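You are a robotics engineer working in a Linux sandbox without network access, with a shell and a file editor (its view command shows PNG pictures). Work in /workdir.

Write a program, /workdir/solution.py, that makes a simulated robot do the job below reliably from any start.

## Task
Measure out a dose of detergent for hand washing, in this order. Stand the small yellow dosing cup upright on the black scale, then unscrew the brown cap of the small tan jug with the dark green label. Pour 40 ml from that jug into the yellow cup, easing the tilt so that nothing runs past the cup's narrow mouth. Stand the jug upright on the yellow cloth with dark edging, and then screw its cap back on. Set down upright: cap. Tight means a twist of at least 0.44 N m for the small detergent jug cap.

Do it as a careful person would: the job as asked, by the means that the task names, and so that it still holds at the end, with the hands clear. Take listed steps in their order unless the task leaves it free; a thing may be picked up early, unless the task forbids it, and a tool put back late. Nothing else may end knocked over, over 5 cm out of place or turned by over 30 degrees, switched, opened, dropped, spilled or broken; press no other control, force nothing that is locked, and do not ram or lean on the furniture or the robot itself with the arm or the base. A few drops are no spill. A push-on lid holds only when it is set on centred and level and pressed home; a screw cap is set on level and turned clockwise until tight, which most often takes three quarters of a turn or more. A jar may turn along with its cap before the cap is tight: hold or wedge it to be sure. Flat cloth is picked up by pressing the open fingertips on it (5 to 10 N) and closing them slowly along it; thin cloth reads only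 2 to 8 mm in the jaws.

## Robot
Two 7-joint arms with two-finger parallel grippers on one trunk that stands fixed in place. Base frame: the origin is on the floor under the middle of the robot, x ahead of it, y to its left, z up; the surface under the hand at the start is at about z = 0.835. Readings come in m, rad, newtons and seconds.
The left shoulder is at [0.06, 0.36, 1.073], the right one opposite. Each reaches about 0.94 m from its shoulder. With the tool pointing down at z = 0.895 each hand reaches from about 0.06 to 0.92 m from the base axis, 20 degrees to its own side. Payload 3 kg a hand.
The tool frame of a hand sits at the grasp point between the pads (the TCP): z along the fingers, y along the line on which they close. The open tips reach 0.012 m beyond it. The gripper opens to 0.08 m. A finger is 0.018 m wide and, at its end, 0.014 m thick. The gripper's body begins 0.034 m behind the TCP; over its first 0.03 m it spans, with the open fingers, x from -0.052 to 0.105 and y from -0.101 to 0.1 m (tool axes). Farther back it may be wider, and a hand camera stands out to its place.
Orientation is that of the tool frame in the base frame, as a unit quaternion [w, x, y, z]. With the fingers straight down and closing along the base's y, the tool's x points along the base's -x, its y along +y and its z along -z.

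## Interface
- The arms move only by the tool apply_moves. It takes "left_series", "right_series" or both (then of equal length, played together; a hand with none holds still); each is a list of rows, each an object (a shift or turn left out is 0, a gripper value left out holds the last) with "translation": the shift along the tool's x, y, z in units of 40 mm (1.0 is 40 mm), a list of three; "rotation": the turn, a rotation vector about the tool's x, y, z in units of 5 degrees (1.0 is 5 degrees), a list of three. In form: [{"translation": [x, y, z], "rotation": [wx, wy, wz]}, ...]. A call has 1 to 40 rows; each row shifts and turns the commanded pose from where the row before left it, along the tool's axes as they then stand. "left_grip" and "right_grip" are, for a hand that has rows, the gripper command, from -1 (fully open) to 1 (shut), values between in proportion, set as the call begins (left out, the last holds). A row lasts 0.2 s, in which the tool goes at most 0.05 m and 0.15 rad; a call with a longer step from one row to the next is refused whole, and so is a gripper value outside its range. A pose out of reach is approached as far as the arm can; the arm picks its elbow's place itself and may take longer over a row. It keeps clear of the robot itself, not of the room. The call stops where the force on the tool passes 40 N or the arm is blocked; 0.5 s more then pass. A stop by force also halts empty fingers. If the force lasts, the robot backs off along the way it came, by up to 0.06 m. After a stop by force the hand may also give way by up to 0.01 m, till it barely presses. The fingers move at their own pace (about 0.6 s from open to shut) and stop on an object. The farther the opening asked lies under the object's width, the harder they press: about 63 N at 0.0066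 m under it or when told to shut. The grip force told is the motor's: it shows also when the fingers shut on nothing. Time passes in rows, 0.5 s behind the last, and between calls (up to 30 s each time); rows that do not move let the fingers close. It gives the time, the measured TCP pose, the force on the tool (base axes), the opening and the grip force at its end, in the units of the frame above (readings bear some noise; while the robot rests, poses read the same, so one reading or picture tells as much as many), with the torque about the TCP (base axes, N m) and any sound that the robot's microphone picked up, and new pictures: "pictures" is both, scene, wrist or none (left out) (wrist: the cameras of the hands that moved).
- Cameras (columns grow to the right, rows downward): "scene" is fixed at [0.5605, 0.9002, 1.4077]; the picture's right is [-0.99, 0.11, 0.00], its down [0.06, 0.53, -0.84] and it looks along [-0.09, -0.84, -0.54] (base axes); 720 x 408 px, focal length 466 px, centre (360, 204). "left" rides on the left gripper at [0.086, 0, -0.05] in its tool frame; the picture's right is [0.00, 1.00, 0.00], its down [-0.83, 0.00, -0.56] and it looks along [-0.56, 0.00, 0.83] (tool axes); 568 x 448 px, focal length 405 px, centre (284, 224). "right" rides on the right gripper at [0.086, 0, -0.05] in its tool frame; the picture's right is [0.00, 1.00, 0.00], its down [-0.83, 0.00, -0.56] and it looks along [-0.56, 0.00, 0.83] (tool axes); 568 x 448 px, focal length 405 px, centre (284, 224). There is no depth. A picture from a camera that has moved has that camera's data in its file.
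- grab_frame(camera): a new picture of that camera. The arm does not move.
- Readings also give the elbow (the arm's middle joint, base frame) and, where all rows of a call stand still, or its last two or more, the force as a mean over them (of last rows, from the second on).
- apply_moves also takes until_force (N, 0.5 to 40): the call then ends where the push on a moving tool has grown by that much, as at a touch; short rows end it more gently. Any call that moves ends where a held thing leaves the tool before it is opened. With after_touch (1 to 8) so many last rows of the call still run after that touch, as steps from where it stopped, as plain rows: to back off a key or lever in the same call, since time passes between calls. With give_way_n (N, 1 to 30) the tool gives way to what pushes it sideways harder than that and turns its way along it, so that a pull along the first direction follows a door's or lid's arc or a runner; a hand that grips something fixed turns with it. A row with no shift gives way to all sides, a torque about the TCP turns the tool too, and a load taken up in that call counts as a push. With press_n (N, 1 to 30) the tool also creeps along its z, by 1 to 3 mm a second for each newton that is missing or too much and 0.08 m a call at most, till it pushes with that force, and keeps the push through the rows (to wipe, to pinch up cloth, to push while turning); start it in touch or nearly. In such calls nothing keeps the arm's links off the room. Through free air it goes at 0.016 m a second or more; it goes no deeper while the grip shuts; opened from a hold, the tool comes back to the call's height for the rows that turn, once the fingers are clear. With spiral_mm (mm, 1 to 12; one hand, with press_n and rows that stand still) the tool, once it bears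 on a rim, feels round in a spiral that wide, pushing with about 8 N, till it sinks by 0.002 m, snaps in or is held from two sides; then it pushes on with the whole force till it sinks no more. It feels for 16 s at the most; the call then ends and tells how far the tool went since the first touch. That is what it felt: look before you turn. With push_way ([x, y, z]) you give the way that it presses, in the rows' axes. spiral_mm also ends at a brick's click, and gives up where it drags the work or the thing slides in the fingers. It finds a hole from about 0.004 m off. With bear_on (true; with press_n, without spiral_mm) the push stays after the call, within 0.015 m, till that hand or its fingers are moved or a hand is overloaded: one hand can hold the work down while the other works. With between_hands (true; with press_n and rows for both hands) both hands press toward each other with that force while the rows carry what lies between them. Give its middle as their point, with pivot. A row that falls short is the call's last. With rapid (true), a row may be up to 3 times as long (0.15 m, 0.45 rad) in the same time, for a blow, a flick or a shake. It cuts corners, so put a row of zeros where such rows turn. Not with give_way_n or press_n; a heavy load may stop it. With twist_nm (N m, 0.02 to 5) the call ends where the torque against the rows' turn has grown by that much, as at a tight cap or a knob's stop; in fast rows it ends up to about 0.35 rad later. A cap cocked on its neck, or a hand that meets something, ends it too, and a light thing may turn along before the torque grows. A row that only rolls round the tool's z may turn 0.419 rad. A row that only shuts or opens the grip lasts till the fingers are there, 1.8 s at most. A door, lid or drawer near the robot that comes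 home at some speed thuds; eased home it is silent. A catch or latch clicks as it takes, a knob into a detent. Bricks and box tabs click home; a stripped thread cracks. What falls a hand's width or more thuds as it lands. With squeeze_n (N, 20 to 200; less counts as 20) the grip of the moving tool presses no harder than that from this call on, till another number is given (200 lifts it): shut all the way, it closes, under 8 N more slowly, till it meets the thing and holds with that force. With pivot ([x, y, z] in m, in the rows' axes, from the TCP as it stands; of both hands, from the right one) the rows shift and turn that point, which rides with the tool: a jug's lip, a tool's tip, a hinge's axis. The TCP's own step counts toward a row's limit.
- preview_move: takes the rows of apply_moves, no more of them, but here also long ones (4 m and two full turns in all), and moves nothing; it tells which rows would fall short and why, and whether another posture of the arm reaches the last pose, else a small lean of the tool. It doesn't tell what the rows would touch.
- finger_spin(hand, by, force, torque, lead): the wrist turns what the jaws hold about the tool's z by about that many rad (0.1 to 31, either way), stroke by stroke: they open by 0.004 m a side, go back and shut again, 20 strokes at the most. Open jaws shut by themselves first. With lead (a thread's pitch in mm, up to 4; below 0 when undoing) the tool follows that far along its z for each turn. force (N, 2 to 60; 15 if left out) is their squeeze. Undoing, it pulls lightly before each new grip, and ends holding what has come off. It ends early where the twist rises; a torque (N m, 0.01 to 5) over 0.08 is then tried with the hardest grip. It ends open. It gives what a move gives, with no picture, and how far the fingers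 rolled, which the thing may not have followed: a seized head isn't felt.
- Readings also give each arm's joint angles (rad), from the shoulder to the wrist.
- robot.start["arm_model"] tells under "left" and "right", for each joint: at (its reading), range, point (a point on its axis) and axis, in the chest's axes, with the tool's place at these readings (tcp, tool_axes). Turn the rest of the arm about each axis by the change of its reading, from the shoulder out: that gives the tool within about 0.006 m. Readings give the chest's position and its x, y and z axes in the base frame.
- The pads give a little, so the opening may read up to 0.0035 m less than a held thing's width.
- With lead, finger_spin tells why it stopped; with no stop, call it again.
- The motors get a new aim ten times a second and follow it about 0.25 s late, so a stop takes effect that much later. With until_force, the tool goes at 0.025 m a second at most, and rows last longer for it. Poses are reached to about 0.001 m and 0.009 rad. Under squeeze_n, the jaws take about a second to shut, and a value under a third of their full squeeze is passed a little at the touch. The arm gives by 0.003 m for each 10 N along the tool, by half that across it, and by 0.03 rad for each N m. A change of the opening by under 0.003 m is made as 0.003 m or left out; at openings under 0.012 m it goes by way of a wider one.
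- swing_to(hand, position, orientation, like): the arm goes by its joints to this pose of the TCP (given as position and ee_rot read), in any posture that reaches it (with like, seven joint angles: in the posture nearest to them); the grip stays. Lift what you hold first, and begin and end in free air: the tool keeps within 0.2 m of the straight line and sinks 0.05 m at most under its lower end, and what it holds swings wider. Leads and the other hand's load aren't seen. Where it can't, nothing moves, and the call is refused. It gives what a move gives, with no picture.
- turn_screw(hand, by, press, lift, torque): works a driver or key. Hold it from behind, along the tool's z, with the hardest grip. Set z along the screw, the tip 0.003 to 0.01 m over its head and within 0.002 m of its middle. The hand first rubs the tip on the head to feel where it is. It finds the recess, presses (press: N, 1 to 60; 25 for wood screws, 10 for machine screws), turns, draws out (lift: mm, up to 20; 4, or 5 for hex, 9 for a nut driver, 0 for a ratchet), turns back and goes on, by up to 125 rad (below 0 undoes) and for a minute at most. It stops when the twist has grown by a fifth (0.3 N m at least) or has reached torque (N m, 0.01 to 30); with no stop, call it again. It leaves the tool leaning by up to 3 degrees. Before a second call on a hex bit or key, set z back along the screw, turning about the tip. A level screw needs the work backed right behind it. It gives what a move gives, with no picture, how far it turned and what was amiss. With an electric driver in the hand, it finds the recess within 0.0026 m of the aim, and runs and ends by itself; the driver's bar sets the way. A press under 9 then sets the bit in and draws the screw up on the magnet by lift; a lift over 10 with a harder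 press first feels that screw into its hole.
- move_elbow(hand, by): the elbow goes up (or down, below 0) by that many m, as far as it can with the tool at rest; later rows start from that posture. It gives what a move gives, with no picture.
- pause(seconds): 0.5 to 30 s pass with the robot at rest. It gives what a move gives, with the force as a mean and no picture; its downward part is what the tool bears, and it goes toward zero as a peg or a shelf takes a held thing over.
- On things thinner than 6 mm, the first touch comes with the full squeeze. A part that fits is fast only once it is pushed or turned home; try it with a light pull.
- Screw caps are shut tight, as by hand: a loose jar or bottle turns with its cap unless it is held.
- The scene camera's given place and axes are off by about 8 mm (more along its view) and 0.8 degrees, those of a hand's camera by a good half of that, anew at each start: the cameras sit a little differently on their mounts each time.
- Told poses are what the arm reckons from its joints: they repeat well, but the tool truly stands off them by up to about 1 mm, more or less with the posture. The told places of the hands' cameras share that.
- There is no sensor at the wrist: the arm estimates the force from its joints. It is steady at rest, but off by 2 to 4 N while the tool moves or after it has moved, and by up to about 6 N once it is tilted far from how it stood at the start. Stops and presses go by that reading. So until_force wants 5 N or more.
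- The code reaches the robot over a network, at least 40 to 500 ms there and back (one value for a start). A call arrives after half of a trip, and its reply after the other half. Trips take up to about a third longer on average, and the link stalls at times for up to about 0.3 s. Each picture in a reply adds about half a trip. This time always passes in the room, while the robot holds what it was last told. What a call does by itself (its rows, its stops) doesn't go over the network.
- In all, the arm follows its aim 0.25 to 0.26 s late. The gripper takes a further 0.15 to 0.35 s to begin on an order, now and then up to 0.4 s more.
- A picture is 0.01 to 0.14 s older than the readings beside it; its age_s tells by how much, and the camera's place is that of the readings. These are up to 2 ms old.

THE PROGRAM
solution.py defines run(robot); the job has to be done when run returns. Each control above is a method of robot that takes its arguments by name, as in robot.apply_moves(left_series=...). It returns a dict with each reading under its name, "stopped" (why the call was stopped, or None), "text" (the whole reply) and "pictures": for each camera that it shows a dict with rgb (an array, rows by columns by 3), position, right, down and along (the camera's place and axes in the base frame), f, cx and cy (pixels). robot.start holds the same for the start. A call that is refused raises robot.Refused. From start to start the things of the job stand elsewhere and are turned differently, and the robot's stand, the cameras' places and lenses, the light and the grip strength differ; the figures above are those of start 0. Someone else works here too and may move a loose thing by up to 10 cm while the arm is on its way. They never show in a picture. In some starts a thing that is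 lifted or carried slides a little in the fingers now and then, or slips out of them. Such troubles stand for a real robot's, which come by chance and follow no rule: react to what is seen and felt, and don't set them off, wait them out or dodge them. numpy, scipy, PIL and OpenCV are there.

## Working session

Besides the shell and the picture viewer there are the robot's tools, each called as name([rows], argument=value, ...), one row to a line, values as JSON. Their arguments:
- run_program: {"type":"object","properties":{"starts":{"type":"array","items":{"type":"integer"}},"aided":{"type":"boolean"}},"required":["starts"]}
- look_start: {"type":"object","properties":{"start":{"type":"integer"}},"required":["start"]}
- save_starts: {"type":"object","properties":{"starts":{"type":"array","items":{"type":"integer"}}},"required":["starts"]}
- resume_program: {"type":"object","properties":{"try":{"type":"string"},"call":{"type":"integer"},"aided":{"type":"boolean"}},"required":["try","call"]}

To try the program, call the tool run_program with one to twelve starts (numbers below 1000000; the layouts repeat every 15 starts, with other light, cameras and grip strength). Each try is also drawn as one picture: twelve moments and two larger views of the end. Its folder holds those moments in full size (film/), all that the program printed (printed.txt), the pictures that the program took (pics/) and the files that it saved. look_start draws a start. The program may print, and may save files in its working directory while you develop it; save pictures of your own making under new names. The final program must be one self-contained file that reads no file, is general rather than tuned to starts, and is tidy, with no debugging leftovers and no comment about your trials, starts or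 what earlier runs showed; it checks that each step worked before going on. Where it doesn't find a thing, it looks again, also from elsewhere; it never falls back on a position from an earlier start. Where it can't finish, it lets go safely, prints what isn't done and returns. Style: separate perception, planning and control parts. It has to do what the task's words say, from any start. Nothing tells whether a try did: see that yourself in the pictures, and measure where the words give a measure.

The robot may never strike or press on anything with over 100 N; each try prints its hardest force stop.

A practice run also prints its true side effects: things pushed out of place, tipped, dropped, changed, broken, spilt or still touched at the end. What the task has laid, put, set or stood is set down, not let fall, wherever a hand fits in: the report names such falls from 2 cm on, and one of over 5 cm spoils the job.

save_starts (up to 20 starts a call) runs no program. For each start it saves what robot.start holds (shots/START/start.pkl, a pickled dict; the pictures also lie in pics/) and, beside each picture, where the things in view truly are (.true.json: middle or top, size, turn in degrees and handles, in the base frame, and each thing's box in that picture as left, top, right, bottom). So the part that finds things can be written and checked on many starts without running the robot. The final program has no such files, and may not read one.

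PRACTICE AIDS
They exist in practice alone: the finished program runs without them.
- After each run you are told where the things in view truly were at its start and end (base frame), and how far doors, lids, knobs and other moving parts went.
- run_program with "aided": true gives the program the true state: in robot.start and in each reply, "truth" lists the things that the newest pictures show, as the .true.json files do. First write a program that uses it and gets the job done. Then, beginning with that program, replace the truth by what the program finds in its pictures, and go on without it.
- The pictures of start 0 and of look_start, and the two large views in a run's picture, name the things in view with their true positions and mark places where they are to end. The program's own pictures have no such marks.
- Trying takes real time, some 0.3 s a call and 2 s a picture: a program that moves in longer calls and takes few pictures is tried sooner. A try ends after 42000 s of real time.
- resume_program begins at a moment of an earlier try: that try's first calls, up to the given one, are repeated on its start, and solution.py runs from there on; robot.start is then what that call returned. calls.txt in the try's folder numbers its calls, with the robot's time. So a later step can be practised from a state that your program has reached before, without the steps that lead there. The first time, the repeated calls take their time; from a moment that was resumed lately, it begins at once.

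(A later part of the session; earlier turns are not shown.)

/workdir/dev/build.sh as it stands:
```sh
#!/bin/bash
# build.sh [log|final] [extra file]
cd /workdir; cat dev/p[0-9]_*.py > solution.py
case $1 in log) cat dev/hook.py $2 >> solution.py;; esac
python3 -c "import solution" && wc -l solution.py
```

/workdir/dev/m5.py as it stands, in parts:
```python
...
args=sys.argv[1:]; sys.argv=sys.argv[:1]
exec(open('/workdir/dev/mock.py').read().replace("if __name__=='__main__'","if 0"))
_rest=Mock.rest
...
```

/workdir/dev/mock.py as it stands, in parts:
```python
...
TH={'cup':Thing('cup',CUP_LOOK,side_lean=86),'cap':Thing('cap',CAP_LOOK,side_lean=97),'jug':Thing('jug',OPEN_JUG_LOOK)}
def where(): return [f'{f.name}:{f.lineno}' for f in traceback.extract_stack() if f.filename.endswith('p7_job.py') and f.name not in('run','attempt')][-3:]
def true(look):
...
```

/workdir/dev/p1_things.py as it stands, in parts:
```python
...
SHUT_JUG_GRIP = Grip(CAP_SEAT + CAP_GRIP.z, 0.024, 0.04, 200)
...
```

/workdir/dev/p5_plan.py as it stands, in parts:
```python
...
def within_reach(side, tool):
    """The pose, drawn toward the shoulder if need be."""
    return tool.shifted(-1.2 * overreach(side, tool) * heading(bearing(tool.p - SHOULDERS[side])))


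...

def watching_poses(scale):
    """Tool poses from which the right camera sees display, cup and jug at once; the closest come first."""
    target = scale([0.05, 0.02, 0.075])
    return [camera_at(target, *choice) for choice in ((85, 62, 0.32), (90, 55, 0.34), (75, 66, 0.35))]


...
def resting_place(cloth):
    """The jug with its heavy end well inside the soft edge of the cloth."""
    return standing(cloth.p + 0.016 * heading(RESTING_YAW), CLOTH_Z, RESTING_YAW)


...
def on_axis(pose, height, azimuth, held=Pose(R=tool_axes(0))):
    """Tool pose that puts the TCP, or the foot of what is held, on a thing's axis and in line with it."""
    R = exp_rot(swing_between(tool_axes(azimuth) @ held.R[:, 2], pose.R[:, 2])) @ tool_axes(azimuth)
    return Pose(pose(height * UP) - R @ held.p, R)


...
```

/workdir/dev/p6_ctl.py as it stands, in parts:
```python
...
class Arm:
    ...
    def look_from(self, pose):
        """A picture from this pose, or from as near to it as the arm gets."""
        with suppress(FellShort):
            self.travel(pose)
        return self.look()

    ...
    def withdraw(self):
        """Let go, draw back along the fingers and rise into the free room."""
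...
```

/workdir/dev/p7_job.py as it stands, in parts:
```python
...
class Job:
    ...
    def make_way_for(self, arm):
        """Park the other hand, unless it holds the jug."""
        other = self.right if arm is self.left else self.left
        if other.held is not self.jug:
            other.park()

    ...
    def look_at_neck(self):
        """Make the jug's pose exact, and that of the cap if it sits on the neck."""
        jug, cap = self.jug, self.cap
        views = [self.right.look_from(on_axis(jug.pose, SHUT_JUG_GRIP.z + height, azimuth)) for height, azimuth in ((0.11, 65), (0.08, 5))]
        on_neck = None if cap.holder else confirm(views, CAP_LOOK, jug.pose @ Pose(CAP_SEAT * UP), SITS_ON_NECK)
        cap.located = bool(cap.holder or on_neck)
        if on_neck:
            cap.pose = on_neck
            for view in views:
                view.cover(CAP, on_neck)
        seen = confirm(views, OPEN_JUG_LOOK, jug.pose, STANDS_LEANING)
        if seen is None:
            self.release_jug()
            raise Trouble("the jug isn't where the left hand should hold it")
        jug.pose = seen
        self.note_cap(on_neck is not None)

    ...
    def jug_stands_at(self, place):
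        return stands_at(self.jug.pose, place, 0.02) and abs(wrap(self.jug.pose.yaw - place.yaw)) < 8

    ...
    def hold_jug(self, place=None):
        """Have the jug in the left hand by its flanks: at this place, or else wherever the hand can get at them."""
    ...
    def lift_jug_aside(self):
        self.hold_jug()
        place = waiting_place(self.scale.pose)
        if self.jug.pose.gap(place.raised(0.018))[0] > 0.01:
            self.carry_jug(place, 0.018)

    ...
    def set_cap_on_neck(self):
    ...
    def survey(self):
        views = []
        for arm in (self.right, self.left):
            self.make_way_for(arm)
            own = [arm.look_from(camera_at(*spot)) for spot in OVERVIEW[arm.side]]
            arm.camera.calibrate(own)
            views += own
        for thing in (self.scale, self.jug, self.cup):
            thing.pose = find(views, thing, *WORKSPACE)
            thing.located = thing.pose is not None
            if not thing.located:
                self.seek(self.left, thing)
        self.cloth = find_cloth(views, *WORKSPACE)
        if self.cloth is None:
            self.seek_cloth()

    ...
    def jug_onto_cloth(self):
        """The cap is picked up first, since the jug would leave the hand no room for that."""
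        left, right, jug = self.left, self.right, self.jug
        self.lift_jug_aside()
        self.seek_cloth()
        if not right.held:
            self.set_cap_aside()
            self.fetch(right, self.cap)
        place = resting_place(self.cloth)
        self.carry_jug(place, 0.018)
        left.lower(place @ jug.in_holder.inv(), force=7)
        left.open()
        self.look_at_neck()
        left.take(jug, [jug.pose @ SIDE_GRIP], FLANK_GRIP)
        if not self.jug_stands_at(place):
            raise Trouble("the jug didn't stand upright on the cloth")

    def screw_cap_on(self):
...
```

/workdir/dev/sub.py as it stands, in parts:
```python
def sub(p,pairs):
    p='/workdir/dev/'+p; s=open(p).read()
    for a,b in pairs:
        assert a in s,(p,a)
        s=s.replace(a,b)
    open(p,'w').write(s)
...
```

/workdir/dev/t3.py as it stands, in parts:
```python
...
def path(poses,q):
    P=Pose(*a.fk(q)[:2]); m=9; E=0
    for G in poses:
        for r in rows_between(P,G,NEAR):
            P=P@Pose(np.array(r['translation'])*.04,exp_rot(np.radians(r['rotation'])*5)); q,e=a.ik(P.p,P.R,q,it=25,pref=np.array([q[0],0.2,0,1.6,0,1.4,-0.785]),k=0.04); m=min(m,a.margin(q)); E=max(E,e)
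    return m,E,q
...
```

```bash
cd /workdir/dev; cat sub.py; python3 - <<'E'
import sys; sys.path.insert(0,'/workdir/dev')
from sub import *
sub('p7_job.py',[('''        """The cap is picked up first, since the jug would leave the hand no room for that."""
        left, right, jug = self.left, self.right, self.jug
        self.lift_jug_aside()
''','''        """The cap is picked up first, since the jug would leave the hand no room for that; unless it is on the neck by now."""
        left, right, jug = self.left, self.right, self.jug
        if not right.held and (self.cap_is_on or self.jug_stands_at(resting_place(self.cloth))):
            self.hold_jug(resting_place(self.cloth))
            self.look_at_neck()
            if self.cap_is_on:
                return
        self.lift_jug_aside()
'''),
('''        place = resting_place(self.cloth)
        if not self.right.held and self.jug_stands_at(place):
            self.hold_jug(place)
            self.look_at_neck()
        if not self.cap_is_on:
            if not (self.right.held and self.left.held and self.jug_stands_at(place)):
                self.jug_onto_cloth()
            self.set_cap_on_neck()
''','''        if not (self.right.held and self.left.held and self.jug_stands_at(resting_place(self.cloth))):
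            self.jug_onto_cloth()
        if not self.cap_is_on:
            self.set_cap_on_neck()
'''),
('''        views = [self.right.look_from(on_axis(jug.pose, SHUT_JUG_GRIP.z + height, azimuth)) for height, azimuth in ((0.11, 65), (0.08, 5))]
''','''        views = [self.right.look_from(pose) for pose in looks_at_neck(jug.pose)]
''')])
sub('p5_plan.py',[('''def watching_poses(scale):''','''def looks_at_neck(jug):
    """Poses of the right tool over the jug, for pictures of its neck from two sides."""
    return [within_reach("right", on_axis(jug, SHUT_JUG_GRIP.z + height, azimuth)) for height, azimuth in ((0.11, 65), (0.08, 5))]


def watching_poses(scale):''')])
E
./build.sh final; python3 m5.py - 25 18 16 125 2>&1 | cut -c1-220
```

```text
def sub(p,pairs):
    p='/workdir/dev/'+p; s=open(p).read()
    for a,b in pairs:
        assert a in s,(p,a)
        s=s.replace(a,b)
    open(p,'w').write(s)
def between(p,a,b,new):
    p='/workdir/dev/'+p; s=open(p).read(); i=s.index(a); j=s.index(b,i) if b else len(s)
    open(p,'w').write(s[:i]+new+s[j:])
1710 solution.py
# 25 == start 2 [('slip', 'cap', 128, 0, (0.017, 0.078), 57)]
   EVENT slip cap [0.49 0.08 1.01] 0 ['jug_onto_cloth:409', 'look_at_neck:85']
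Trouble: the cap slipped out of the right hand
   MOCK hands near 0.017 ['recover:446']
   end t 416 calls 174 pics 125 ml 38.9 cap tight margins {'left': 0.2, 'right': 0.46} hands 0.006 jug-cloth [-0.015 -0.001  0.012] cup [0. 0. 0.] 0
# 18 == start 14 [('move', 'jug', 29, (-0.003, 0.017))]
   EVENT move jug [0.48 0.27 0.84] ['unscrew:363', 'hold_jug:190', 'bring_jug_to:173']
   end t 415 calls 174 pics 126 ml 38.9 cap tight margins {'left': 0.43, 'right': 0.45} hands 0.024 jug-cloth [-0.015 -0.001  0.012] cup [0. 0. 0.] 0
# 16 == start 0 [('slip', 'cap', 123, 97, (0.063, 0.042), 204)]
   EVENT slip cap [0.59 0.07 0.86] 97 ['jug_onto_cloth:409', 'look_at_neck:85']
Trouble: the cap slipped out of the right hand
   MOCK hands near 0.013 ['recover:446']
   MOCK dropped cap 0.001 lean 10 ['set_cap_aside:373', 'stand:151', 'set_down:140']
   end t 548 calls 224 pics 144 ml 38.9 cap tight margins {'left': 0.42, 'right': 0.43} hands 0.013 jug-cloth [-0.015 -0.001  0.012] cup [-0.  0.  0.] 0
# 125 == start 7 [('slip', 'cap', 17, 97, (-0.034, 0.028), 306)]
   EVENT slip cap [0.44 0.23 0.86] 97 ['unscrew:366', 'take_cap_off:314']
Trouble: the cap slipped out of the right hand
   MOCK jug hits cap 0.001 ['set_cap_aside:372', 'lift_jug_aside:212', 'carry_jug:206']
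   MOCK dropped cap 0.001 lean 10 ['set_cap_aside:373', 'stand:151', 'set_down:140']
   end t 439 calls 185 pics 133 ml 38.9 cap tight margins {'left': 0.21, 'right': 0.45} hands 0.024 jug-cloth [-0.015 -0.001  0.012] cup [0. 0. 0.] 0
```

```bash
cd /workdir/dev; python3 - <<'E'
import sys; sys.path.insert(0,'/workdir/dev')
from sub import *
sub('p7_job.py',[('''        for arm in (self.right, self.left):
            if not arm.held:
                arm.withdraw()
''','''        if not self.right.held:
            self.right.withdraw()
        if not self.left.held:
            self.make_way_for(self.left)
            self.left.withdraw()
''')])
E
./build.sh final; (python3 m5.py - 25 16 2>&1 | cut -c1-220) & python3 mock.py 3 8 2>&1 | cut -c1-220; wait; ./build.sh log
```

```text
1712 solution.py
== start 3 ()
   end t 412 calls 174 pics 126 ml 38.9 cap tight margins {'left': 0.54, 'right': 0.45} hands 0.024 jug-cloth [-0.015 -0.001  0.012] cup [-0.  0.  0.] 0
== start 8 ()
   end t 417 calls 174 pics 126 ml 38.9 cap tight margins {'left': 0.35, 'right': 0.45} hands 0.024 jug-cloth [-0.015 -0.001  0.012] cup [-0.  0.  0.] 0
# 25 == start 2 [('slip', 'cap', 128, 0, (0.017, 0.078), 57)]
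   EVENT slip cap [0.49 0.08 1.01] 0 ['jug_onto_cloth:409', 'look_at_neck:85']
Trouble: the cap slipped out of the right hand
   end t 416 calls 174 pics 125 ml 38.9 cap tight margins {'left': 0.2, 'right': 0.46} hands 0.024 jug-cloth [-0.015 -0.001  0.012] cup [0. 0. 0.] 0
# 16 == start 0 [('slip', 'cap', 123, 97, (0.063, 0.042), 204)]
   EVENT slip cap [ 0.64 -0.01  0.87] 97 ['jug_onto_cloth:409', 'look_at_neck:85']
Trouble: the cap slipped out of the right hand
   MOCK dropped cap 0.001 lean 20 ['set_cap_aside:373', 'stand:151', 'set_down:140']
   end t 548 calls 224 pics 144 ml 38.9 cap tight margins {'left': 0.42, 'right': 0.43} hands 0.024 jug-cloth [-0.015 -0.001  0.012] cup [-0.  0.  0.] 0
1780 solution.py
```

run_program(starts=[33,34,35,36,37,38,39,40,41,42,43,44])

```text
start 33: the program ran to its end; ended at 400 s after 281 calls; force stops 0; side effects: none; picture: runs/032_start33/film.png
truly, at the start (base frame, m): dosing cap middle [0.641, 0.257, 0.864], turned -129.0 degrees; powder scale pan top [0.598, 0.45, 0.853], turned -90.0 degrees; small detergent jug middle [0.54, 0.142, 0.923], turned 10.0 degrees; microfibre cloth middle [0.601, 0.03, 0.844], its own corners [[0.549, -0.021, 0.838], [0.715, 0.006, 0.841], [0.655, 0.101, 0.839], [0.491, 0.08, 0.838]], 45% lying open; small detergent jug cap middle [0.522, 0.139, 1.019], turned 9.0 degrees; spray can cap middle [0.572, -0.142, 0.968], turned 70.0 degrees; face mist nozzle middle [0.572, -0.142, 0.964], slid to -0.0 (shut 0.0, open 0.004); powder scale tare button middle [0.494, 0.395, 0.854], slid to -0.0 (shut 0.0, open 0.002); detergent jug cap middle [0.527, -0.312, 1.076], turned -97.0 degrees; spray can middle [0.572, -0.142, 0.895], turned 70.0 degrees; powder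 scale middle [0.58, 0.45, 0.844], turned -90.0 degrees; spray bottle trigger middle [0.883, 0.136, 1.06], turned to -0.0 degrees (shut 0.0, open 20.0)
truly, at the end (base frame, m): dosing cap middle [0.597, 0.452, 0.882], turned -129.0 degrees; small detergent jug middle [0.591, 0.012, 0.935], turned -70.0 degrees; microfibre cloth middle [0.601, 0.03, 0.843], its own corners [[0.549, -0.021, 0.838], [0.715, 0.007, 0.841], [0.655, 0.1, 0.839], [0.491, 0.079, 0.838]], 45% lying open; detergent jug cap middle [0.527, -0.312, 1.076], turned -97.0 degrees; big detergent jug middle [0.523, -0.341, 0.952], turned -97.0 degrees; spray can cap middle [0.572, -0.142, 0.968], turned 70.0 degrees; face mist nozzle middle [0.572, -0.142, 0.964], slid to -0.0 (shut 0.0, open 0.004); powder scale tare button middle [0.494, 0.395, 0.854], slid to -0.0 (shut 0.0, open 0.002); powder scale middle [0.58, 0.45, 0.844], turned -90.0 degrees; spray can middle [0.572, -0.142, 0.895], turned 70.0 degrees
truly, parts that move: face mist nozzle slides from 0 (shut) to 4 (open) mm: -0 at the start, -0 to -0 on the way, -0 at the end; powder scale tare button slides from 0 (shut) to 2 (open) mm: -0 at the start, -0 to -0 on the way, -0 at the end; spray bottle trigger turns from 0 (shut) to 20 (open) degrees: -0 at the start, -0 to -0 on the way, -0 at the end; wax warmer dial turns from 0 (shut) to 120 (open) degrees: 0 at the start, 0 to 0 on the way, 0 at the end; hand wash bottle pump slides from 0 (shut) to 13 (open) mm: -0 at the start, -0 to -0 on the way, -0 at the end; make-up drawer slides from 0 (shut) to 608 (open) mm: 0 at the start, 0 to 0 on the way, 0 at the end; wax warmer lid turns from 0 (shut) to 105 (open) degrees: -0 at the start, -0 to -0 on the way, -0 at the end; electric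 toothbrush power button slides from 0 (shut) to 2 (open) mm: -0 at the start, -0 to -0 on the way, -0 at the end
The scale shows 42 g more than with the empty cup: 40.0 ml.
The job is done.
steps [(20, 26), (37, 56), (65, 136), (76, 163), (216, 254), (242, 307), (265, 373), (280, 397)]

start 34: the program ran to its end; ended at 417 s after 290 calls; force stops 0; side effects: none; picture: runs/032_start34/film.png
truly, at the start (base frame, m): dosing cap middle [0.532, 0.301, 0.864], turned -28.0 degrees; powder scale pan top [0.498, 0.45, 0.853], turned -90.0 degrees; small detergent jug middle [0.414, 0.148, 0.923], turned -164.0 degrees; microfibre cloth middle [0.501, 0.03, 0.844], its own corners [[0.449, -0.021, 0.838], [0.615, 0.006, 0.841], [0.555, 0.101, 0.839], [0.391, 0.08, 0.838]], 45% lying open; small detergent jug cap middle [0.432, 0.153, 1.019], turned -164.0 degrees; spray can cap middle [0.472, -0.142, 0.968], turned 70.0 degrees; face mist nozzle middle [0.472, -0.142, 0.964], slid to -0.0 (shut 0.0, open 0.004); spray can middle [0.472, -0.142, 0.895], turned 70.0 degrees; spray bottle trigger middle [0.783, 0.136, 1.06], turned to -0.0 degrees (shut 0.0, open 20.0); hand wash bottle pump middle [0.74, 0.485, 0.996], slid to -0.0 (shut 0.0, open 0.013); powder scale tare button middle [0.394, 0.395, 0.854], slid to -0.0 (shut 0.0, open 0.002); powder scale middle [0.48, 0.45, 0.844], turned -90.0 degrees; spray bottle middle [0.77, 0.17, 0.97], turned 110.0 degrees; soap bar middle [0.75, 0.075, 0.848], turned -10.0 degrees; sponge middle [0.64, 0.25, 0.851]; big detergent jug middle [0.423, -0.341, 0.952], turned -97.0 degrees
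truly, at the end (base frame, m): dosing cap middle [0.499, 0.452, 0.882], turned -29.0 degrees; powder scale pan top [0.498, 0.45, 0.853], turned -90.0 degrees; small detergent jug middle [0.49, 0.012, 0.935], turned -70.0 degrees; microfibre cloth middle [0.501, 0.03, 0.843], its own corners [[0.448, -0.02, 0.838], [0.615, 0.007, 0.841], [0.555, 0.099, 0.839], [0.391, 0.08, 0.838]], 45% lying open; detergent jug cap middle [0.427, -0.312, 1.076], turned -97.0 degrees; big detergent jug middle [0.423, -0.341, 0.952], turned -97.0 degrees; spray can cap middle [0.472, -0.142, 0.968], turned 70.0 degrees; face mist nozzle middle [0.472, -0.142, 0.964], slid to -0.0 (shut 0.0, open 0.004); powder scale middle [0.48, 0.45, 0.844], turned -90.0 degrees; hand wash bottle pump middle [0.74, 0.485, 0.996], slid to -0.0 (shut 0.0, open 0.013); powder scale tare button middle [0.394, 0.395, 0.854], slid to -0.0 (shut 0.0, open 0.002); spray can middle [0.472, -0.142, 0.895], turned 70.0 degrees; small detergent jug cap middle [0.483, 0.029, 1.031], turned 173.0 degrees; penlight battery middle [0.66, 0.62, 0.842], turned 4.0 degrees; penlight battery middle [0.668, 0.587, 0.842], turned 9.0 degrees; penlight battery middle [0.668, 0.653, 0.842], turned -1.0 degrees
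truly, parts that move: face mist nozzle slides from 0 (shut) to 4 (open) mm: -0 at the start, -0 to -0 on the way, -0 at the end; spray bottle trigger turns from 0 (shut) to 20 (open) degrees: -0 at the start, -0 to -0 on the way, -0 at the end; hand wash bottle pump slides from 0 (shut) to 13 (open) mm: -0 at the start, -0 to -0 on the way, -0 at the end; powder scale tare button slides from 0 (shut) to 2 (open) mm: -0 at the start, -0 to -0 on the way, -0 at the end; electric toothbrush power button slides from 0 (shut) to 2 (open) mm: -0 at the start, -0 to -0 on the way, -0 at the end; wax warmer dial turns from 0 (shut) to 120 (open) degrees: 0 at the start, 0 to 0 on the way, 0 at the end; make-up drawer slides from 0 (shut) to 608 (open) mm: 0 at the start, 0 to 0 on the way, 0 at the end
The scale shows 43 g more than with the empty cup: 41.0 ml.
The job is done.
steps [(20, 23), (37, 54), (65, 137), (76, 164), (226, 272), (250, 321), (274, 390), (289, 414)]

start 35: the program ran to its end; ended at 642 s after 338 calls; force stops 0; side effects: none; picture: runs/032_start35/film.png
truly, at the start (base frame, m): dosing cap middle [0.595, 0.305, 0.864], turned 22.0 degrees; powder scale pan top [0.548, 0.45, 0.853], turned -90.0 degrees; small detergent jug middle [0.487, 0.184, 0.923], turned -172.0 degrees; microfibre cloth middle [0.551, 0.03, 0.844], its own corners [[0.499, -0.021, 0.838], [0.665, 0.006, 0.841], [0.605, 0.101, 0.839], [0.441, 0.08, 0.838]], 45% lying open; small detergent jug cap middle [0.505, 0.186, 1.019], turned -172.0 degrees; spray can cap middle [0.522, -0.142, 0.968], turned 70.0 degrees; face mist nozzle middle [0.522, -0.142, 0.964], slid to -0.0 (shut 0.0, open 0.004); spray can middle [0.522, -0.142, 0.895],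 turned 70.0 degrees; detergent jug cap middle [0.477, -0.312, 1.076], turned -97.0 degrees; powder scale tare button middle [0.444, 0.395, 0.854], slid to -0.0 (shut 0.0, open 0.002); powder scale middle [0.53, 0.45, 0.844], turned -90.0 degrees; spray bottle middle [0.82, 0.17, 0.97], turned 110.0 degrees; sponge middle [0.69, 0.25, 0.851]; soap bar middle [0.8, 0.075, 0.848], turned -10.0 degrees; big detergent jug middle [0.473, -0.341, 0.952], turned -97.0 degrees
truly, at the end (base frame, m): dosing cap middle [0.549, 0.452, 0.882], turned 20.0 degrees; powder scale pan top [0.548, 0.45, 0.853], turned -90.0 degrees; small detergent jug middle [0.546, 0.016, 0.935], turned -69.0 degrees; microfibre cloth middle [0.55, 0.03, 0.843], its own corners [[0.499, -0.022, 0.838], [0.664, 0.008, 0.841], [0.605, 0.097, 0.839], [0.44, 0.079, 0.838]], 45% lying open; detergent jug cap middle [0.477, -0.312, 1.076], turned -97.0 degrees; big detergent jug middle [0.473, -0.341, 0.952], turned -97.0 degrees; spray can cap middle [0.522, -0.142, 0.968], turned 70.0 degrees; face mist nozzle middle [0.522, -0.142, 0.964], slid to -0.0 (shut 0.0, open 0.004); powder scale middle [0.53, 0.45, 0.844], turned -90.0 degrees; powder scale tare button middle [0.444, 0.395, 0.854], slid to -0.0 (shut 0.0, open 0.002); spray can middle [0.522, -0.142, 0.895], turned 70.0 degrees; hand wash bottle pump middle [0.79, 0.485, 0.996], slid to -0.0 (shut 0.0, open 0.013); small detergent jug cap middle [0.538, 0.034, 1.031], turned 110.0 degrees
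truly, parts that move: face mist nozzle slides from 0 (shut) to 4 (open) mm: -0 at the start, -0 to -0 on the way, -0 at the end; powder scale tare button slides from 0 (shut) to 2 (open) mm: -0 at the start, -0 to -0 on the way, -0 at the end; hand wash bottle pump slides from 0 (shut) to 13 (open) mm: -0 at the start, -0 to -0 on the way, -0 at the end; wax warmer dial turns from 0 (shut) to 120 (open) degrees: 0 at the start, 0 to 0 on the way, 0 at the end; make-up drawer slides from 0 (shut) to 608 (open) mm: 0 at the start, 0 to 0 on the way, 0 at the end; electric toothbrush power button slides from 0 (shut) to 2 (open) mm: -0 at the start, -0 to -0 on the way, -0 at the end; spray bottle trigger turns from 0 (shut) to 20 (open) degrees: -0 at the start, -0 to -0 on the way, -0 at the end
  none: confirm CUP_LOOK v 10 ['close_in', 'recognise'] None
  call 78 apply_moves 194.1 stopped in row 27 (right hand): the held thing left the tool; the commanded pose is now the measured one {} ['stand', 'set_down', 'move']
Trouble: the cap slipped out of the right hand
  call 305 apply_moves 545.0 stopped in row 3 (right hand): it sank and bears again, or is held from two sides; the commanded pose is now the measured one {} ['_atth', 'screw_cap_on', 'set_cap_on_neck']
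The scale shows 41 g more than with the empty cup: 39.0 ml.
The job is done.
steps [(20, 31), (48, 86), (76, 179), (122, 302), (272, 463), (297, 523), (322, 609), (337, 638)]

start 36: the program ran to its end; ended at 393 s after 118 calls; force stops 0; side effects: none; picture: runs/032_start36/film.png
truly, at the start (base frame, m): dosing cap middle [0.565, 0.238, 0.864], turned 83.0 degrees; powder scale pan top [0.548, 0.4, 0.853], turned -90.0 degrees; small detergent jug middle [0.504, 0.101, 0.923], turned -150.0 degrees; microfibre cloth middle [0.551, -0.02, 0.844], its own corners [[0.499, -0.071, 0.838], [0.665, -0.044, 0.841], [0.605, 0.051, 0.839], [0.441, 0.03, 0.838]], 45% lying open; hair oil bottle middle [0.814, -0.085, 1.251], turned -93.0 degrees; cleansing oil bottle middle [0.815, -0.012, 1.261], turned -95.0 degrees; small detergent jug cap middle [0.52, 0.11, 1.019], turned -150.0 degrees; spray can cap middle [0.522, -0.192, 0.968], turned 70.0 degrees; face mist nozzle middle [0.522, -0.192, 0.964], slid to -0.0 (shut 0.0, open 0.004); spray bottle trigger middle [0.833, 0.085, 1.06], turned to -0.0 degrees (shut 0.0, open 20.0); powder scale middle [0.53, 0.4, 0.844], turned -90.0 degrees; hand wash bottle pump middle [0.79, 0.435, 0.996], slid to -0.0 (shut 0.0, open 0.013); powder scale tare button middle [0.444, 0.345, 0.854], slid to -0.0 (shut 0.0, open 0.002); spray can middle [0.522, -0.192, 0.895], turned 70.0 degrees; penlight battery middle [0.718, 0.537, 0.842], turned 9.0 degrees; penlight battery middle [0.71, 0.57, 0.842], turned 4.0 degrees
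truly, at the end (base frame, m): dosing cap middle [0.548, 0.401, 0.882], turned 83.0 degrees; powder scale pan top [0.548, 0.4, 0.853], turned -90.0 degrees; small detergent jug middle [0.485, 0.129, 0.923], turned -84.0 degrees; microfibre cloth middle [0.551, -0.02, 0.844], its own corners [[0.499, -0.071, 0.838], [0.665, -0.044, 0.841], [0.605, 0.051, 0.839], [0.441, 0.03, 0.838]], 45% lying open; detergent jug cap middle [0.477, -0.362, 1.076], turned -97.0 degrees; spray can cap middle [0.522, -0.192, 0.968], turned 70.0 degrees; face mist nozzle middle [0.522, -0.192, 0.964], slid to -0.0 (shut 0.0, open 0.004); big detergent jug middle [0.473, -0.391, 0.952], turned -97.0 degrees; spray can middle [0.522, -0.192, 0.895], turned 70.0 degrees; powder scale middle [0.53, 0.4, 0.844], turned -90.0 degrees; powder scale tare button middle [0.444, 0.345, 0.854], slid to -0.0 (shut 0.0, open 0.002); hand wash bottle pump middle [0.79, 0.435, 0.996], slid to -0.0 (shut 0.0, open 0.013)
truly, parts that move: face mist nozzle slides from 0 (shut) to 4 (open) mm: -0 at the start, -0 to -0 on the way, -0 at the end; spray bottle trigger turns from 0 (shut) to 20 (open) degrees: -0 at the start, -0 to -0 on the way, -0 at the end; hand wash bottle pump slides from 0 (shut) to 13 (open) mm: -0 at the start, -0 to -0 on the way, -0 at the end; powder scale tare button slides from 0 (shut) to 2 (open) mm: -0 at the start, -0 to -0 on the way, -0 at the end; electric toothbrush power button slides from 0 (shut) to 2 (open) mm: -0 at the start, -0 to -0 on the way, -0 at the end; wax warmer dial turns from 0 (shut) to 120 (open) degrees: 0 at the start, 0 to 0 on the way, 0 at the end; make-up drawer slides from 0 (shut) to 608 (open) mm: 0 at the start, 0 to 0 on the way, 0 at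 the end
Trouble: the cap slipped out of the right hand
Trouble: the cap didn't come off
Trouble: the cap didn't come off
Trouble: the cap didn't come off
Trouble: the cap didn't come off
Not done: unscrew the cap; set the cap down upright; pour 40 ml; stand the jug on the cloth; screw the cap back on; check the result.
steps [(20, 27), (37, 63), (111, 376)]

start 37: the program ran to its end; ended at 429 s after 267 calls; force stops 0; side effects: small detergent/cap tipped; small detergent/cap on the floor; picture: runs/032_start37/film.png
truly, at the start (base frame, m): dosing cap middle [0.467, 0.3, 0.864], turned -63.0 degrees; powder scale pan top [0.548, 0.45, 0.853], turned -90.0 degrees; small detergent jug middle [0.494, 0.181, 0.923], turned -141.0 degrees; microfibre cloth middle [0.551, 0.03, 0.844], its own corners [[0.499, -0.021, 0.838], [0.665, 0.006, 0.841], [0.605, 0.101, 0.839], [0.441, 0.08, 0.838]], 45% lying open; small detergent jug cap middle [0.508, 0.193, 1.019], turned -141.0 degrees; spray can cap middle [0.522, -0.142, 0.968], turned 70.0 degrees; face mist nozzle middle [0.522, -0.142, 0.964], slid to -0.0 (shut 0.0, open 0.004); spray can middle [0.522, -0.142, 0.895], turned 70.0 degrees; powder scale tare button middle [0.444, 0.395, 0.854], slid to -0.0 (shut 0.0, open 0.002); powder scale middle [0.53, 0.45, 0.844], turned -90.0 degrees; hand wash bottle pump middle [0.79, 0.485, 0.996], slid to -0.0 (shut 0.0, open 0.013)
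truly, at the end (base frame, m): small detergent jug middle [0.48, 0.622, 0.923], turned -76.0 degrees; microfibre cloth middle [0.551, 0.03, 0.844], its own corners [[0.499, -0.021, 0.838], [0.665, 0.006, 0.841], [0.605, 0.101, 0.839], [0.441, 0.08, 0.838]], 45% lying open; detergent jug cap middle [0.477, -0.312, 1.076], turned -97.0 degrees; big detergent jug middle [0.473, -0.341, 0.952], turned -97.0 degrees; spray can cap middle [0.522, -0.142, 0.968], turned 70.0 degrees; face mist nozzle middle [0.522, -0.142, 0.964], slid to -0.0 (shut 0.0, open 0.004); spray can middle [0.522, -0.142, 0.895], turned 70.0 degrees; hand wash bottle pump middle [0.79, 0.485, 0.996], slid to -0.0 (shut 0.0, open 0.013)
truly, parts that move: face mist nozzle slides from 0 (shut) to 4 (open) mm: -0 at the start, -0 to -0 on the way, -0 at the end; powder scale tare button slides from 0 (shut) to 2 (open) mm: -0 at the start, -0 to -0 on the way, -0 at the end; hand wash bottle pump slides from 0 (shut) to 13 (open) mm: -0 at the start, -0 to -0 on the way, -0 at the end; spray bottle trigger turns from 0 (shut) to 20 (open) degrees: -0 at the start, -0 to -0 on the way, -0 at the end; wax warmer dial turns from 0 (shut) to 120 (open) degrees: 0 at the start, 0 to 0 on the way, 0 at the end; make-up drawer slides from 0 (shut) to 608 (open) mm: 0 at the start, 0 to 0 on the way, 0 at the end
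  none: confirm CUP_LOOK v 10 ['close_in', 'recognise'] None
  call 75 apply_moves 144.8 stopped in row 6 (right hand): the held thing left the tool; the commanded pose is now the measured one {'heard': 'thud'} ['take_cap_off', 'travel', 'move']
Trouble: the cap slipped out of the right hand
  call 76 apply_moves 146.4 None {'heard': 'thud'} ['recover', 'withdraw', 'open']
  none: confirm CAP_LOOK v 25 ['unscrew', 'look_at_neck'] None
  none: find CAP_LOOK v 28 ['seek', 'search'] None
  none: find CAP_LOOK v 31 ['seek', 'search'] None
  none: find CAP_LOOK v 34 ['seek', 'search'] None
  none: find CAP_LOOK v 37 ['seek', 'search'] None
  none: find CAP_LOOK v 40 ['seek', 'search'] None
  none: find CAP_LOOK v 43 ['seek', 'search'] None
Trouble: the cap wasn't found
  none: find CAP_LOOK v 46 ['seek', 'search'] None
  none: find CAP_LOOK v 49 ['seek', 'search'] None
  none: find CAP_LOOK v 52 ['seek', 'search'] None
  none: find CAP_LOOK v 55 ['seek', 'search'] None
  none: find CAP_LOOK v 58 ['seek', 'search'] None
  none: find CAP_LOOK v 61 ['seek', 'search'] None
Trouble: the cap wasn't found
  none: find CAP_LOOK v 64 ['seek', 'search'] None
  none: find CAP_LOOK v 67 ['seek', 'search'] None
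  none: find CAP_LOOK v 70 ['seek', 'search'] None
  none: find CAP_LOOK v 73 ['seek', 'search'] None
  none: find CAP_LOOK v 76 ['seek', 'search'] None
  none: find CAP_LOOK v 79 ['seek', 'search'] None
Trouble: the cap wasn't found
  none: find CAP_LOOK v 82 ['seek', 'search'] None
  none: find CAP_LOOK v 85 ['seek', 'search'] None
  none: find CAP_LOOK v 88 ['seek', 'search'] None
  none: find CAP_LOOK v 91 ['seek', 'search'] None
  none: find CAP_LOOK v 94 ['seek', 'search'] None
  none: find CAP_LOOK v 97 ['seek', 'search'] None
Trouble: the cap wasn't found
  none: find CAP_LOOK v 100 ['seek', 'search'] None
  none: find CAP_LOOK v 103 ['seek', 'search'] None
  none: find CAP_LOOK v 106 ['seek', 'search'] None
  none: find CAP_LOOK v 109 ['seek', 'search'] None
  none: find CAP_LOOK v 112 ['seek', 'search'] None
  none: find CAP_LOOK v 115 ['seek', 'search'] None
Trouble: the cap wasn't found
Not done: set the cap down upright; pour 40 ml; stand the jug on the cloth; screw the cap back on; check the result.
steps [(20, 25), (48, 73), (80, 155), (261, 416)]

start 38: the program ran to its end; ended at 493 s after 270 calls; force stops 0; side effects: none; picture: runs/032_start38/film.png
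truly, at the start (base frame, m): dosing cap middle [0.49, 0.255, 0.864], turned -149.0 degrees; powder scale pan top [0.598, 0.45, 0.853], turned -90.0 degrees; small detergent jug middle [0.492, 0.144, 0.923], turned 175.0 degrees; microfibre cloth middle [0.601, 0.03, 0.844], its own corners [[0.549, -0.021, 0.838], [0.715, 0.006, 0.841], [0.655, 0.101, 0.839], [0.491, 0.08, 0.838]], 45% lying open; small detergent jug cap middle [0.51, 0.142, 1.019], turned 175.0 degrees; spray can cap middle [0.572, -0.142, 0.968], turned 70.0 degrees; face mist nozzle middle [0.572, -0.142, 0.964], slid to -0.0 (shut 0.0, open 0.004); powder scale tare button middle [0.494, 0.395, 0.854], slid to -0.0 (shut 0.0, open 0.002); spray can middle [0.572, -0.142, 0.895], turned 70.0 degrees; powder scale middle [0.58, 0.45, 0.844], turned -90.0 degrees; spray bottle trigger middle [0.883, 0.135, 1.06], turned to -0.0 degrees (shut 0.0, open 20.0); hand wash bottle pump middle [0.84, 0.485, 0.996], slid to -0.0 (shut 0.0, open 0.013); wax tin middle [0.77, 0.41, 0.848], turned -90.0 degrees; sponge middle [0.74, 0.25, 0.851]; wax tin middle [0.782, 0.345, 0.848], turned -90.0 degrees; spray bottle middle [0.87, 0.17, 0.97], turned 110.0 degrees
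truly, at the end (base frame, m): dosing cap middle [0.599, 0.452, 0.882], turned -149.0 degrees; small detergent jug middle [0.588, 0.014, 0.935], turned -70.0 degrees; microfibre cloth middle [0.602, 0.03, 0.843], its own corners [[0.552, -0.022, 0.838], [0.716, 0.01, 0.841], [0.654, 0.102, 0.839], [0.49, 0.077, 0.838]], 45% lying open; detergent jug cap middle [0.527, -0.312, 1.076], turned -97.0 degrees; big detergent jug middle [0.523, -0.341, 0.952], turned -97.0 degrees; spray can cap middle [0.572, -0.142, 0.968], turned 70.0 degrees; face mist nozzle middle [0.572, -0.142, 0.964], slid to -0.0 (shut 0.0, open 0.004); powder scale tare button middle [0.494, 0.395, 0.854], slid to -0.0 (shut 0.0, open 0.002); powder scale middle [0.58, 0.45, 0.844], turned -90.0 degrees; spray can middle [0.572, -0.142, 0.895], turned 70.0 degrees
truly, parts that move: face mist nozzle slides from 0 (shut) to 4 (open) mm: -0 at the start, -0 to -0 on the way, -0 at the end; powder scale tare button slides from 0 (shut) to 2 (open) mm: -0 at the start, -0 to -0 on the way, -0 at the end; spray bottle trigger turns from 0 (shut) to 20 (open) degrees: -0 at the start, -0 to -0 on the way, -0 at the end; hand wash bottle pump slides from 0 (shut) to 13 (open) mm: -0 at the start, -0 to -0 on the way, -0 at the end; wax warmer dial turns from 0 (shut) to 120 (open) degrees: 0 at the start, 0 to 0 on the way, 0 at the end; make-up drawer slides from 0 (shut) to 608 (open) mm: 0 at the start, 0 to 0 on the way, 0 at the end; electric toothbrush power button slides from 0 (shut) to 2 (open) mm: -0 at the start, -0 to -0 on the way, -0 at the end
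The scale shows 41 g more than with the empty cup: 39.0 ml.
The job is done.
steps [(20, 32), (37, 70), (65, 161), (76, 192), (206, 326), (231, 385), (254, 460), (269, 489)]

start 39: the program ran to its end; ended at 422 s after 289 calls; force stops 0; side effects: none; picture: runs/032_start39/film.png
truly, at the start (base frame, m): dosing cap middle [0.421, 0.31, 0.864], turned -49.0 degrees; powder scale pan top [0.548, 0.45, 0.853], turned -90.0 degrees; small detergent jug middle [0.471, 0.158, 0.923], turned -78.0 degrees; microfibre cloth middle [0.551, 0.03, 0.844], its own corners [[0.499, -0.021, 0.838], [0.665, 0.006, 0.841], [0.605, 0.101, 0.839], [0.441, 0.08, 0.838]], 45% lying open; spray can cap middle [0.522, -0.142, 0.968], turned 70.0 degrees; small detergent jug cap middle [0.467, 0.176, 1.019], turned -78.0 degrees; face mist nozzle middle [0.522, -0.142, 0.964], slid to -0.0 (shut 0.0, open 0.004); spray can middle [0.522, -0.142, 0.895], turned 70.0 degrees; detergent jug cap middle [0.477, -0.312, 1.076], turned -97.0 degrees; powder scale tare button middle [0.444, 0.395, 0.854], slid to -0.0 (shut 0.0, open 0.002); powder scale middle [0.53, 0.45, 0.844], turned -90.0 degrees; spray bottle middle [0.82, 0.17, 0.97], turned 110.0 degrees; soap bar middle [0.8, 0.075, 0.848], turned -10.0 degrees; sponge middle [0.69, 0.25, 0.851]; big detergent jug middle [0.473, -0.341, 0.952], turned -97.0 degrees
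truly, at the end (base frame, m): dosing cap middle [0.547, 0.452, 0.882], turned -49.0 degrees; powder scale pan top [0.548, 0.45, 0.853], turned -90.0 degrees; small detergent jug middle [0.541, 0.02, 0.935], turned -69.0 degrees; microfibre cloth middle [0.551, 0.03, 0.843], its own corners [[0.5, -0.021, 0.838], [0.665, 0.009, 0.841], [0.604, 0.1, 0.839], [0.441, 0.078, 0.838]], 45% lying open; detergent jug cap middle [0.477, -0.312, 1.076], turned -97.0 degrees; big detergent jug middle [0.473, -0.341, 0.952], turned -97.0 degrees; spray can cap middle [0.522, -0.142, 0.968], turned 70.0 degrees; face mist nozzle middle [0.522, -0.142, 0.964], slid to -0.0 (shut 0.0, open 0.004); powder scale middle [0.53, 0.45, 0.844], turned -90.0 degrees; powder scale tare button middle [0.444, 0.395, 0.854], slid to -0.0 (shut 0.0, open 0.002); spray can middle [0.522, -0.142, 0.895], turned 70.0 degrees; hand wash bottle pump middle [0.79, 0.485, 0.996], slid to -0.0 (shut 0.0, open 0.013); small detergent jug cap middle [0.535, 0.04, 1.031], turned 169.0 degrees
truly, parts that move: face mist nozzle slides from 0 (shut) to 4 (open) mm: -0 at the start, -0 to -0 on the way, -0 at the end; powder scale tare button slides from 0 (shut) to 2 (open) mm: -0 at the start, -0 to -0 on the way, -0 at the end; hand wash bottle pump slides from 0 (shut) to 13 (open) mm: -0 at the start, -0 to -0 on the way, -0 at the end; make-up drawer slides from 0 (shut) to 608 (open) mm: 0 at the start, 0 to 0 on the way, 0 at the end; wax warmer dial turns from 0 (shut) to 120 (open) degrees: 0 at the start, 0 to 0 on the way, 0 at the end; wax warmer lid turns from 0 (shut) to 105 (open) degrees: -0 at the start, -0 to -0 on the way, -0 at the end; electric toothbrush power button slides from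 0 (shut) to 2 (open) mm: -0 at the start, -0 to -0 on the way, -0 at the end
The scale shows 42 g more than with the empty cup: 40.0 ml.
The job is done.
steps [(20, 23), (37, 55), (65, 135), (76, 163), (224, 272), (250, 325), (273, 394), (288, 419)]

start 40: the program ran to its end; ended at 420 s after 278 calls; force stops 0; side effects: none; picture: runs/032_start40/film.png
truly, at the start (base frame, m): dosing cap middle [0.596, 0.342, 0.864], turned -125.0 degrees; powder scale pan top [0.548, 0.5, 0.853], turned -90.0 degrees; small detergent jug middle [0.457, 0.241, 0.923], turned -83.0 degrees; microfibre cloth middle [0.551, 0.08, 0.844], its own corners [[0.499, 0.029, 0.838], [0.665, 0.056, 0.841], [0.605, 0.151, 0.839], [0.441, 0.13, 0.838]], 45% lying open; small detergent jug cap middle [0.455, 0.259, 1.019], turned -83.0 degrees; spray can cap middle [0.522, -0.092, 0.968], turned 70.0 degrees; face mist nozzle middle [0.522, -0.092, 0.964], slid to -0.0 (shut 0.0, open 0.004); powder scale tare button middle [0.444, 0.445, 0.854], slid to -0.0 (shut 0.0, open 0.002); spray can middle [0.522, -0.092, 0.895], turned 70.0 degrees; powder scale middle [0.53, 0.5, 0.844], turned -90.0 degrees; detergent jug cap middle [0.477, -0.262, 1.076], turned -97.0 degrees; hand wash bottle pump middle [0.79, 0.535, 0.996], slid to -0.0 (shut 0.0, open 0.013); wax tin middle [0.72, 0.46, 0.848], turned -90.0 degrees; sponge middle [0.69, 0.3, 0.851]; spray bottle middle [0.82, 0.22, 0.97], turned 110.0 degrees; penlight battery middle [0.718, 0.637, 0.842], turned 9.0 degrees
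truly, at the end (base frame, m): dosing cap middle [0.546, 0.502, 0.882], turned -123.0 degrees; powder scale pan top [0.548, 0.5, 0.853], turned -90.0 degrees; small detergent jug middle [0.539, 0.061, 0.935], turned -70.0 degrees; microfibre cloth middle [0.551, 0.08, 0.843], its own corners [[0.499, 0.029, 0.838], [0.665, 0.057, 0.841], [0.605, 0.15, 0.839], [0.441, 0.129, 0.838]], 45% lying open; detergent jug cap middle [0.477, -0.262, 1.076], turned -97.0 degrees; big detergent jug middle [0.473, -0.291, 0.952], turned -97.0 degrees; powder scale tare button middle [0.444, 0.445, 0.854], slid to -0.0 (shut 0.0, open 0.002); spray can cap middle [0.522, -0.092, 0.968], turned 70.0 degrees; powder scale middle [0.53, 0.5, 0.844], turned -90.0 degrees; face mist nozzle middle [0.522, -0.092, 0.964], slid to -0.0 (shut 0.0, open 0.004); hand wash bottle pump middle [0.79, 0.535, 0.996], slid to -0.0 (shut 0.0, open 0.013); spray can middle [0.522, -0.092, 0.895], turned 70.0 degrees
truly, parts that move: face mist nozzle slides from 0 (shut) to 4 (open) mm: -0 at the start, -0 to -0 on the way, -0 at the end; powder scale tare button slides from 0 (shut) to 2 (open) mm: -0 at the start, -0 to -0 on the way, -0 at the end; hand wash bottle pump slides from 0 (shut) to 13 (open) mm: -0 at the start, -0 to -0 on the way, -0 at the end; spray bottle trigger turns from 0 (shut) to 20 (open) degrees: -0 at the start, -0 to -0 on the way, -0 at the end; wax warmer dial turns from 0 (shut) to 120 (open) degrees: 0 at the start, 0 to 0 on the way, 0 at the end; wax warmer lid turns from 0 (shut) to 105 (open) degrees: -0 at the start, -0 to -0 on the way, -0 at the end; electric toothbrush power button slides from 0 (shut) to 2 (open) mm: -0 at the start, -0 to -0 on the way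, -0 at the end
The scale shows 42 g more than with the empty cup: 40.0 ml.
The job is done.
steps [(20, 26), (38, 60), (66, 141), (77, 169), (215, 271), (239, 322), (262, 392), (277, 417)]

start 41: the program ran to its end; ended at 551 s after 256 calls; force stops 0; side effects: none; picture: runs/032_start41/film.png
truly, at the start (base frame, m): dosing cap middle [0.443, 0.314, 0.864], turned -175.0 degrees; powder scale pan top [0.548, 0.45, 0.853], turned -90.0 degrees; small detergent jug middle [0.7, 0.085, 0.923], turned -88.0 degrees; microfibre cloth middle [0.551, 0.03, 0.844], its own corners [[0.499, -0.021, 0.838], [0.665, 0.006, 0.841], [0.605, 0.101, 0.839], [0.441, 0.08, 0.838]], 45% lying open; hair oil bottle middle [0.814, -0.035, 1.251], turned -93.0 degrees; spray can cap middle [0.522, -0.142, 0.968], turned 70.0 degrees; small detergent jug cap middle [0.699, 0.103, 1.019], turned -88.0 degrees; cleansing oil bottle middle [0.815, 0.038, 1.261], turned -95.0 degrees; spray bottle trigger middle [0.833, 0.135, 1.06], turned to -0.0 degrees (shut 0.0, open 20.0); powder scale tare button middle [0.444, 0.395, 0.854], slid to -0.0 (shut 0.0, open 0.002); powder scale middle [0.53, 0.45, 0.844], turned -90.0 degrees; hand wash bottle pump middle [0.79, 0.485, 0.996], slid to -0.0 (shut 0.0, open 0.013); soap bar middle [0.8, 0.075, 0.848], turned -10.0 degrees; spray bottle middle [0.82, 0.17, 0.97], turned 110.0 degrees; wax tin middle [0.72, 0.41, 0.848], turned -90.0 degrees; wax tin middle [0.732, 0.345, 0.848], turned -90.0 degrees
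truly, at the end (base frame, m): dosing cap middle [0.563, 0.434, 0.882], turned -151.0 degrees; powder scale pan top [0.548, 0.451, 0.853], turned -91.0 degrees; small detergent jug middle [0.489, 0.608, 0.923], turned -73.0 degrees; microfibre cloth middle [0.55, 0.026, 0.844], its own corners [[0.495, -0.021, 0.838], [0.662, -0.003, 0.841], [0.608, 0.093, 0.839], [0.441, 0.082, 0.838]], 45% lying open; detergent jug cap middle [0.477, -0.312, 1.076], turned -97.0 degrees; big detergent jug middle [0.473, -0.341, 0.952], turned -97.0 degrees; spray can cap middle [0.522, -0.142, 0.968], turned 70.0 degrees; face mist nozzle middle [0.522, -0.142, 0.964], slid to -0.0 (shut 0.0, open 0.004); powder scale tare button middle [0.443, 0.397, 0.854], slid to -0.0 (shut 0.0, open 0.002); powder scale middle [0.53, 0.451, 0.844], turned -91.0 degrees; spray can middle [0.522, -0.142, 0.895], turned 70.0 degrees; hand wash bottle pump middle [0.79, 0.485, 0.996], slid to -0.0 (shut 0.0, open 0.013)
truly, parts that move: spray bottle trigger turns from 0 (shut) to 20 (open) degrees: -0 at the start, -0 to -0 on the way, -0 at the end; powder scale tare button slides from 0 (shut) to 2 (open) mm: -0 at the start, -0 to -0 on the way, -0 at the end; hand wash bottle pump slides from 0 (shut) to 13 (open) mm: -0 at the start, -0 to -0 on the way, -0 at the end; face mist nozzle slides from 0 (shut) to 4 (open) mm: -0 at the start, -0 to -0 on the way, -0 at the end; wax warmer dial turns from 0 (shut) to 120 (open) degrees: 0 at the start, 0 to 0 on the way, 0 at the end; make-up drawer slides from 0 (shut) to 608 (open) mm: 0 at the start, 0 to 0 on the way, 0 at the end; wax warmer lid turns from 0 (shut) to 105 (open) degrees: -0 at the start, -0 to -0 on the way, -0 at the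 end; electric toothbrush power button slides from 0 (shut) to 2 (open) mm: -0 at the start, -0 to -0 on the way, -0 at the end
  call 45 apply_moves 78.8 stopped in row 10 (left hand): the held thing left the tool; the commanded pose is now the measured one {} ['hold_jug', 'bring_jug_to', 'move']
Trouble: the jug slipped out of the left hand
  call 82 apply_moves 184.2 stopped in row 35 (left hand): the held thing left the tool; the commanded pose is now the measured one {'heard': 'click'} ['lift_jug_aside', 'carry_jug', 'move']
Trouble: the jug slipped out of the left hand
  call 110 apply_moves 246.7 stopped in row 6 (left hand): the held thing left the tool; the commanded pose is now the measured one {} ['lift_jug_aside', 'carry_jug', 'move']
Trouble: the jug slipped out of the left hand
Trouble: the display can't be read
Trouble: the display can't be read
Trouble: the display can't be read
Trouble: the display can't be read
Trouble: the display can't be read
Not done: pour 40 ml; stand the jug on the cloth; screw the cap back on; check the result.
steps [(20, 27), (37, 64), (81, 176), (136, 312), (248, 529)]

start 42: the program ran to its end; ended at 415 s after 275 calls; force stops 0; side effects: none; picture: runs/032_start42/film.png
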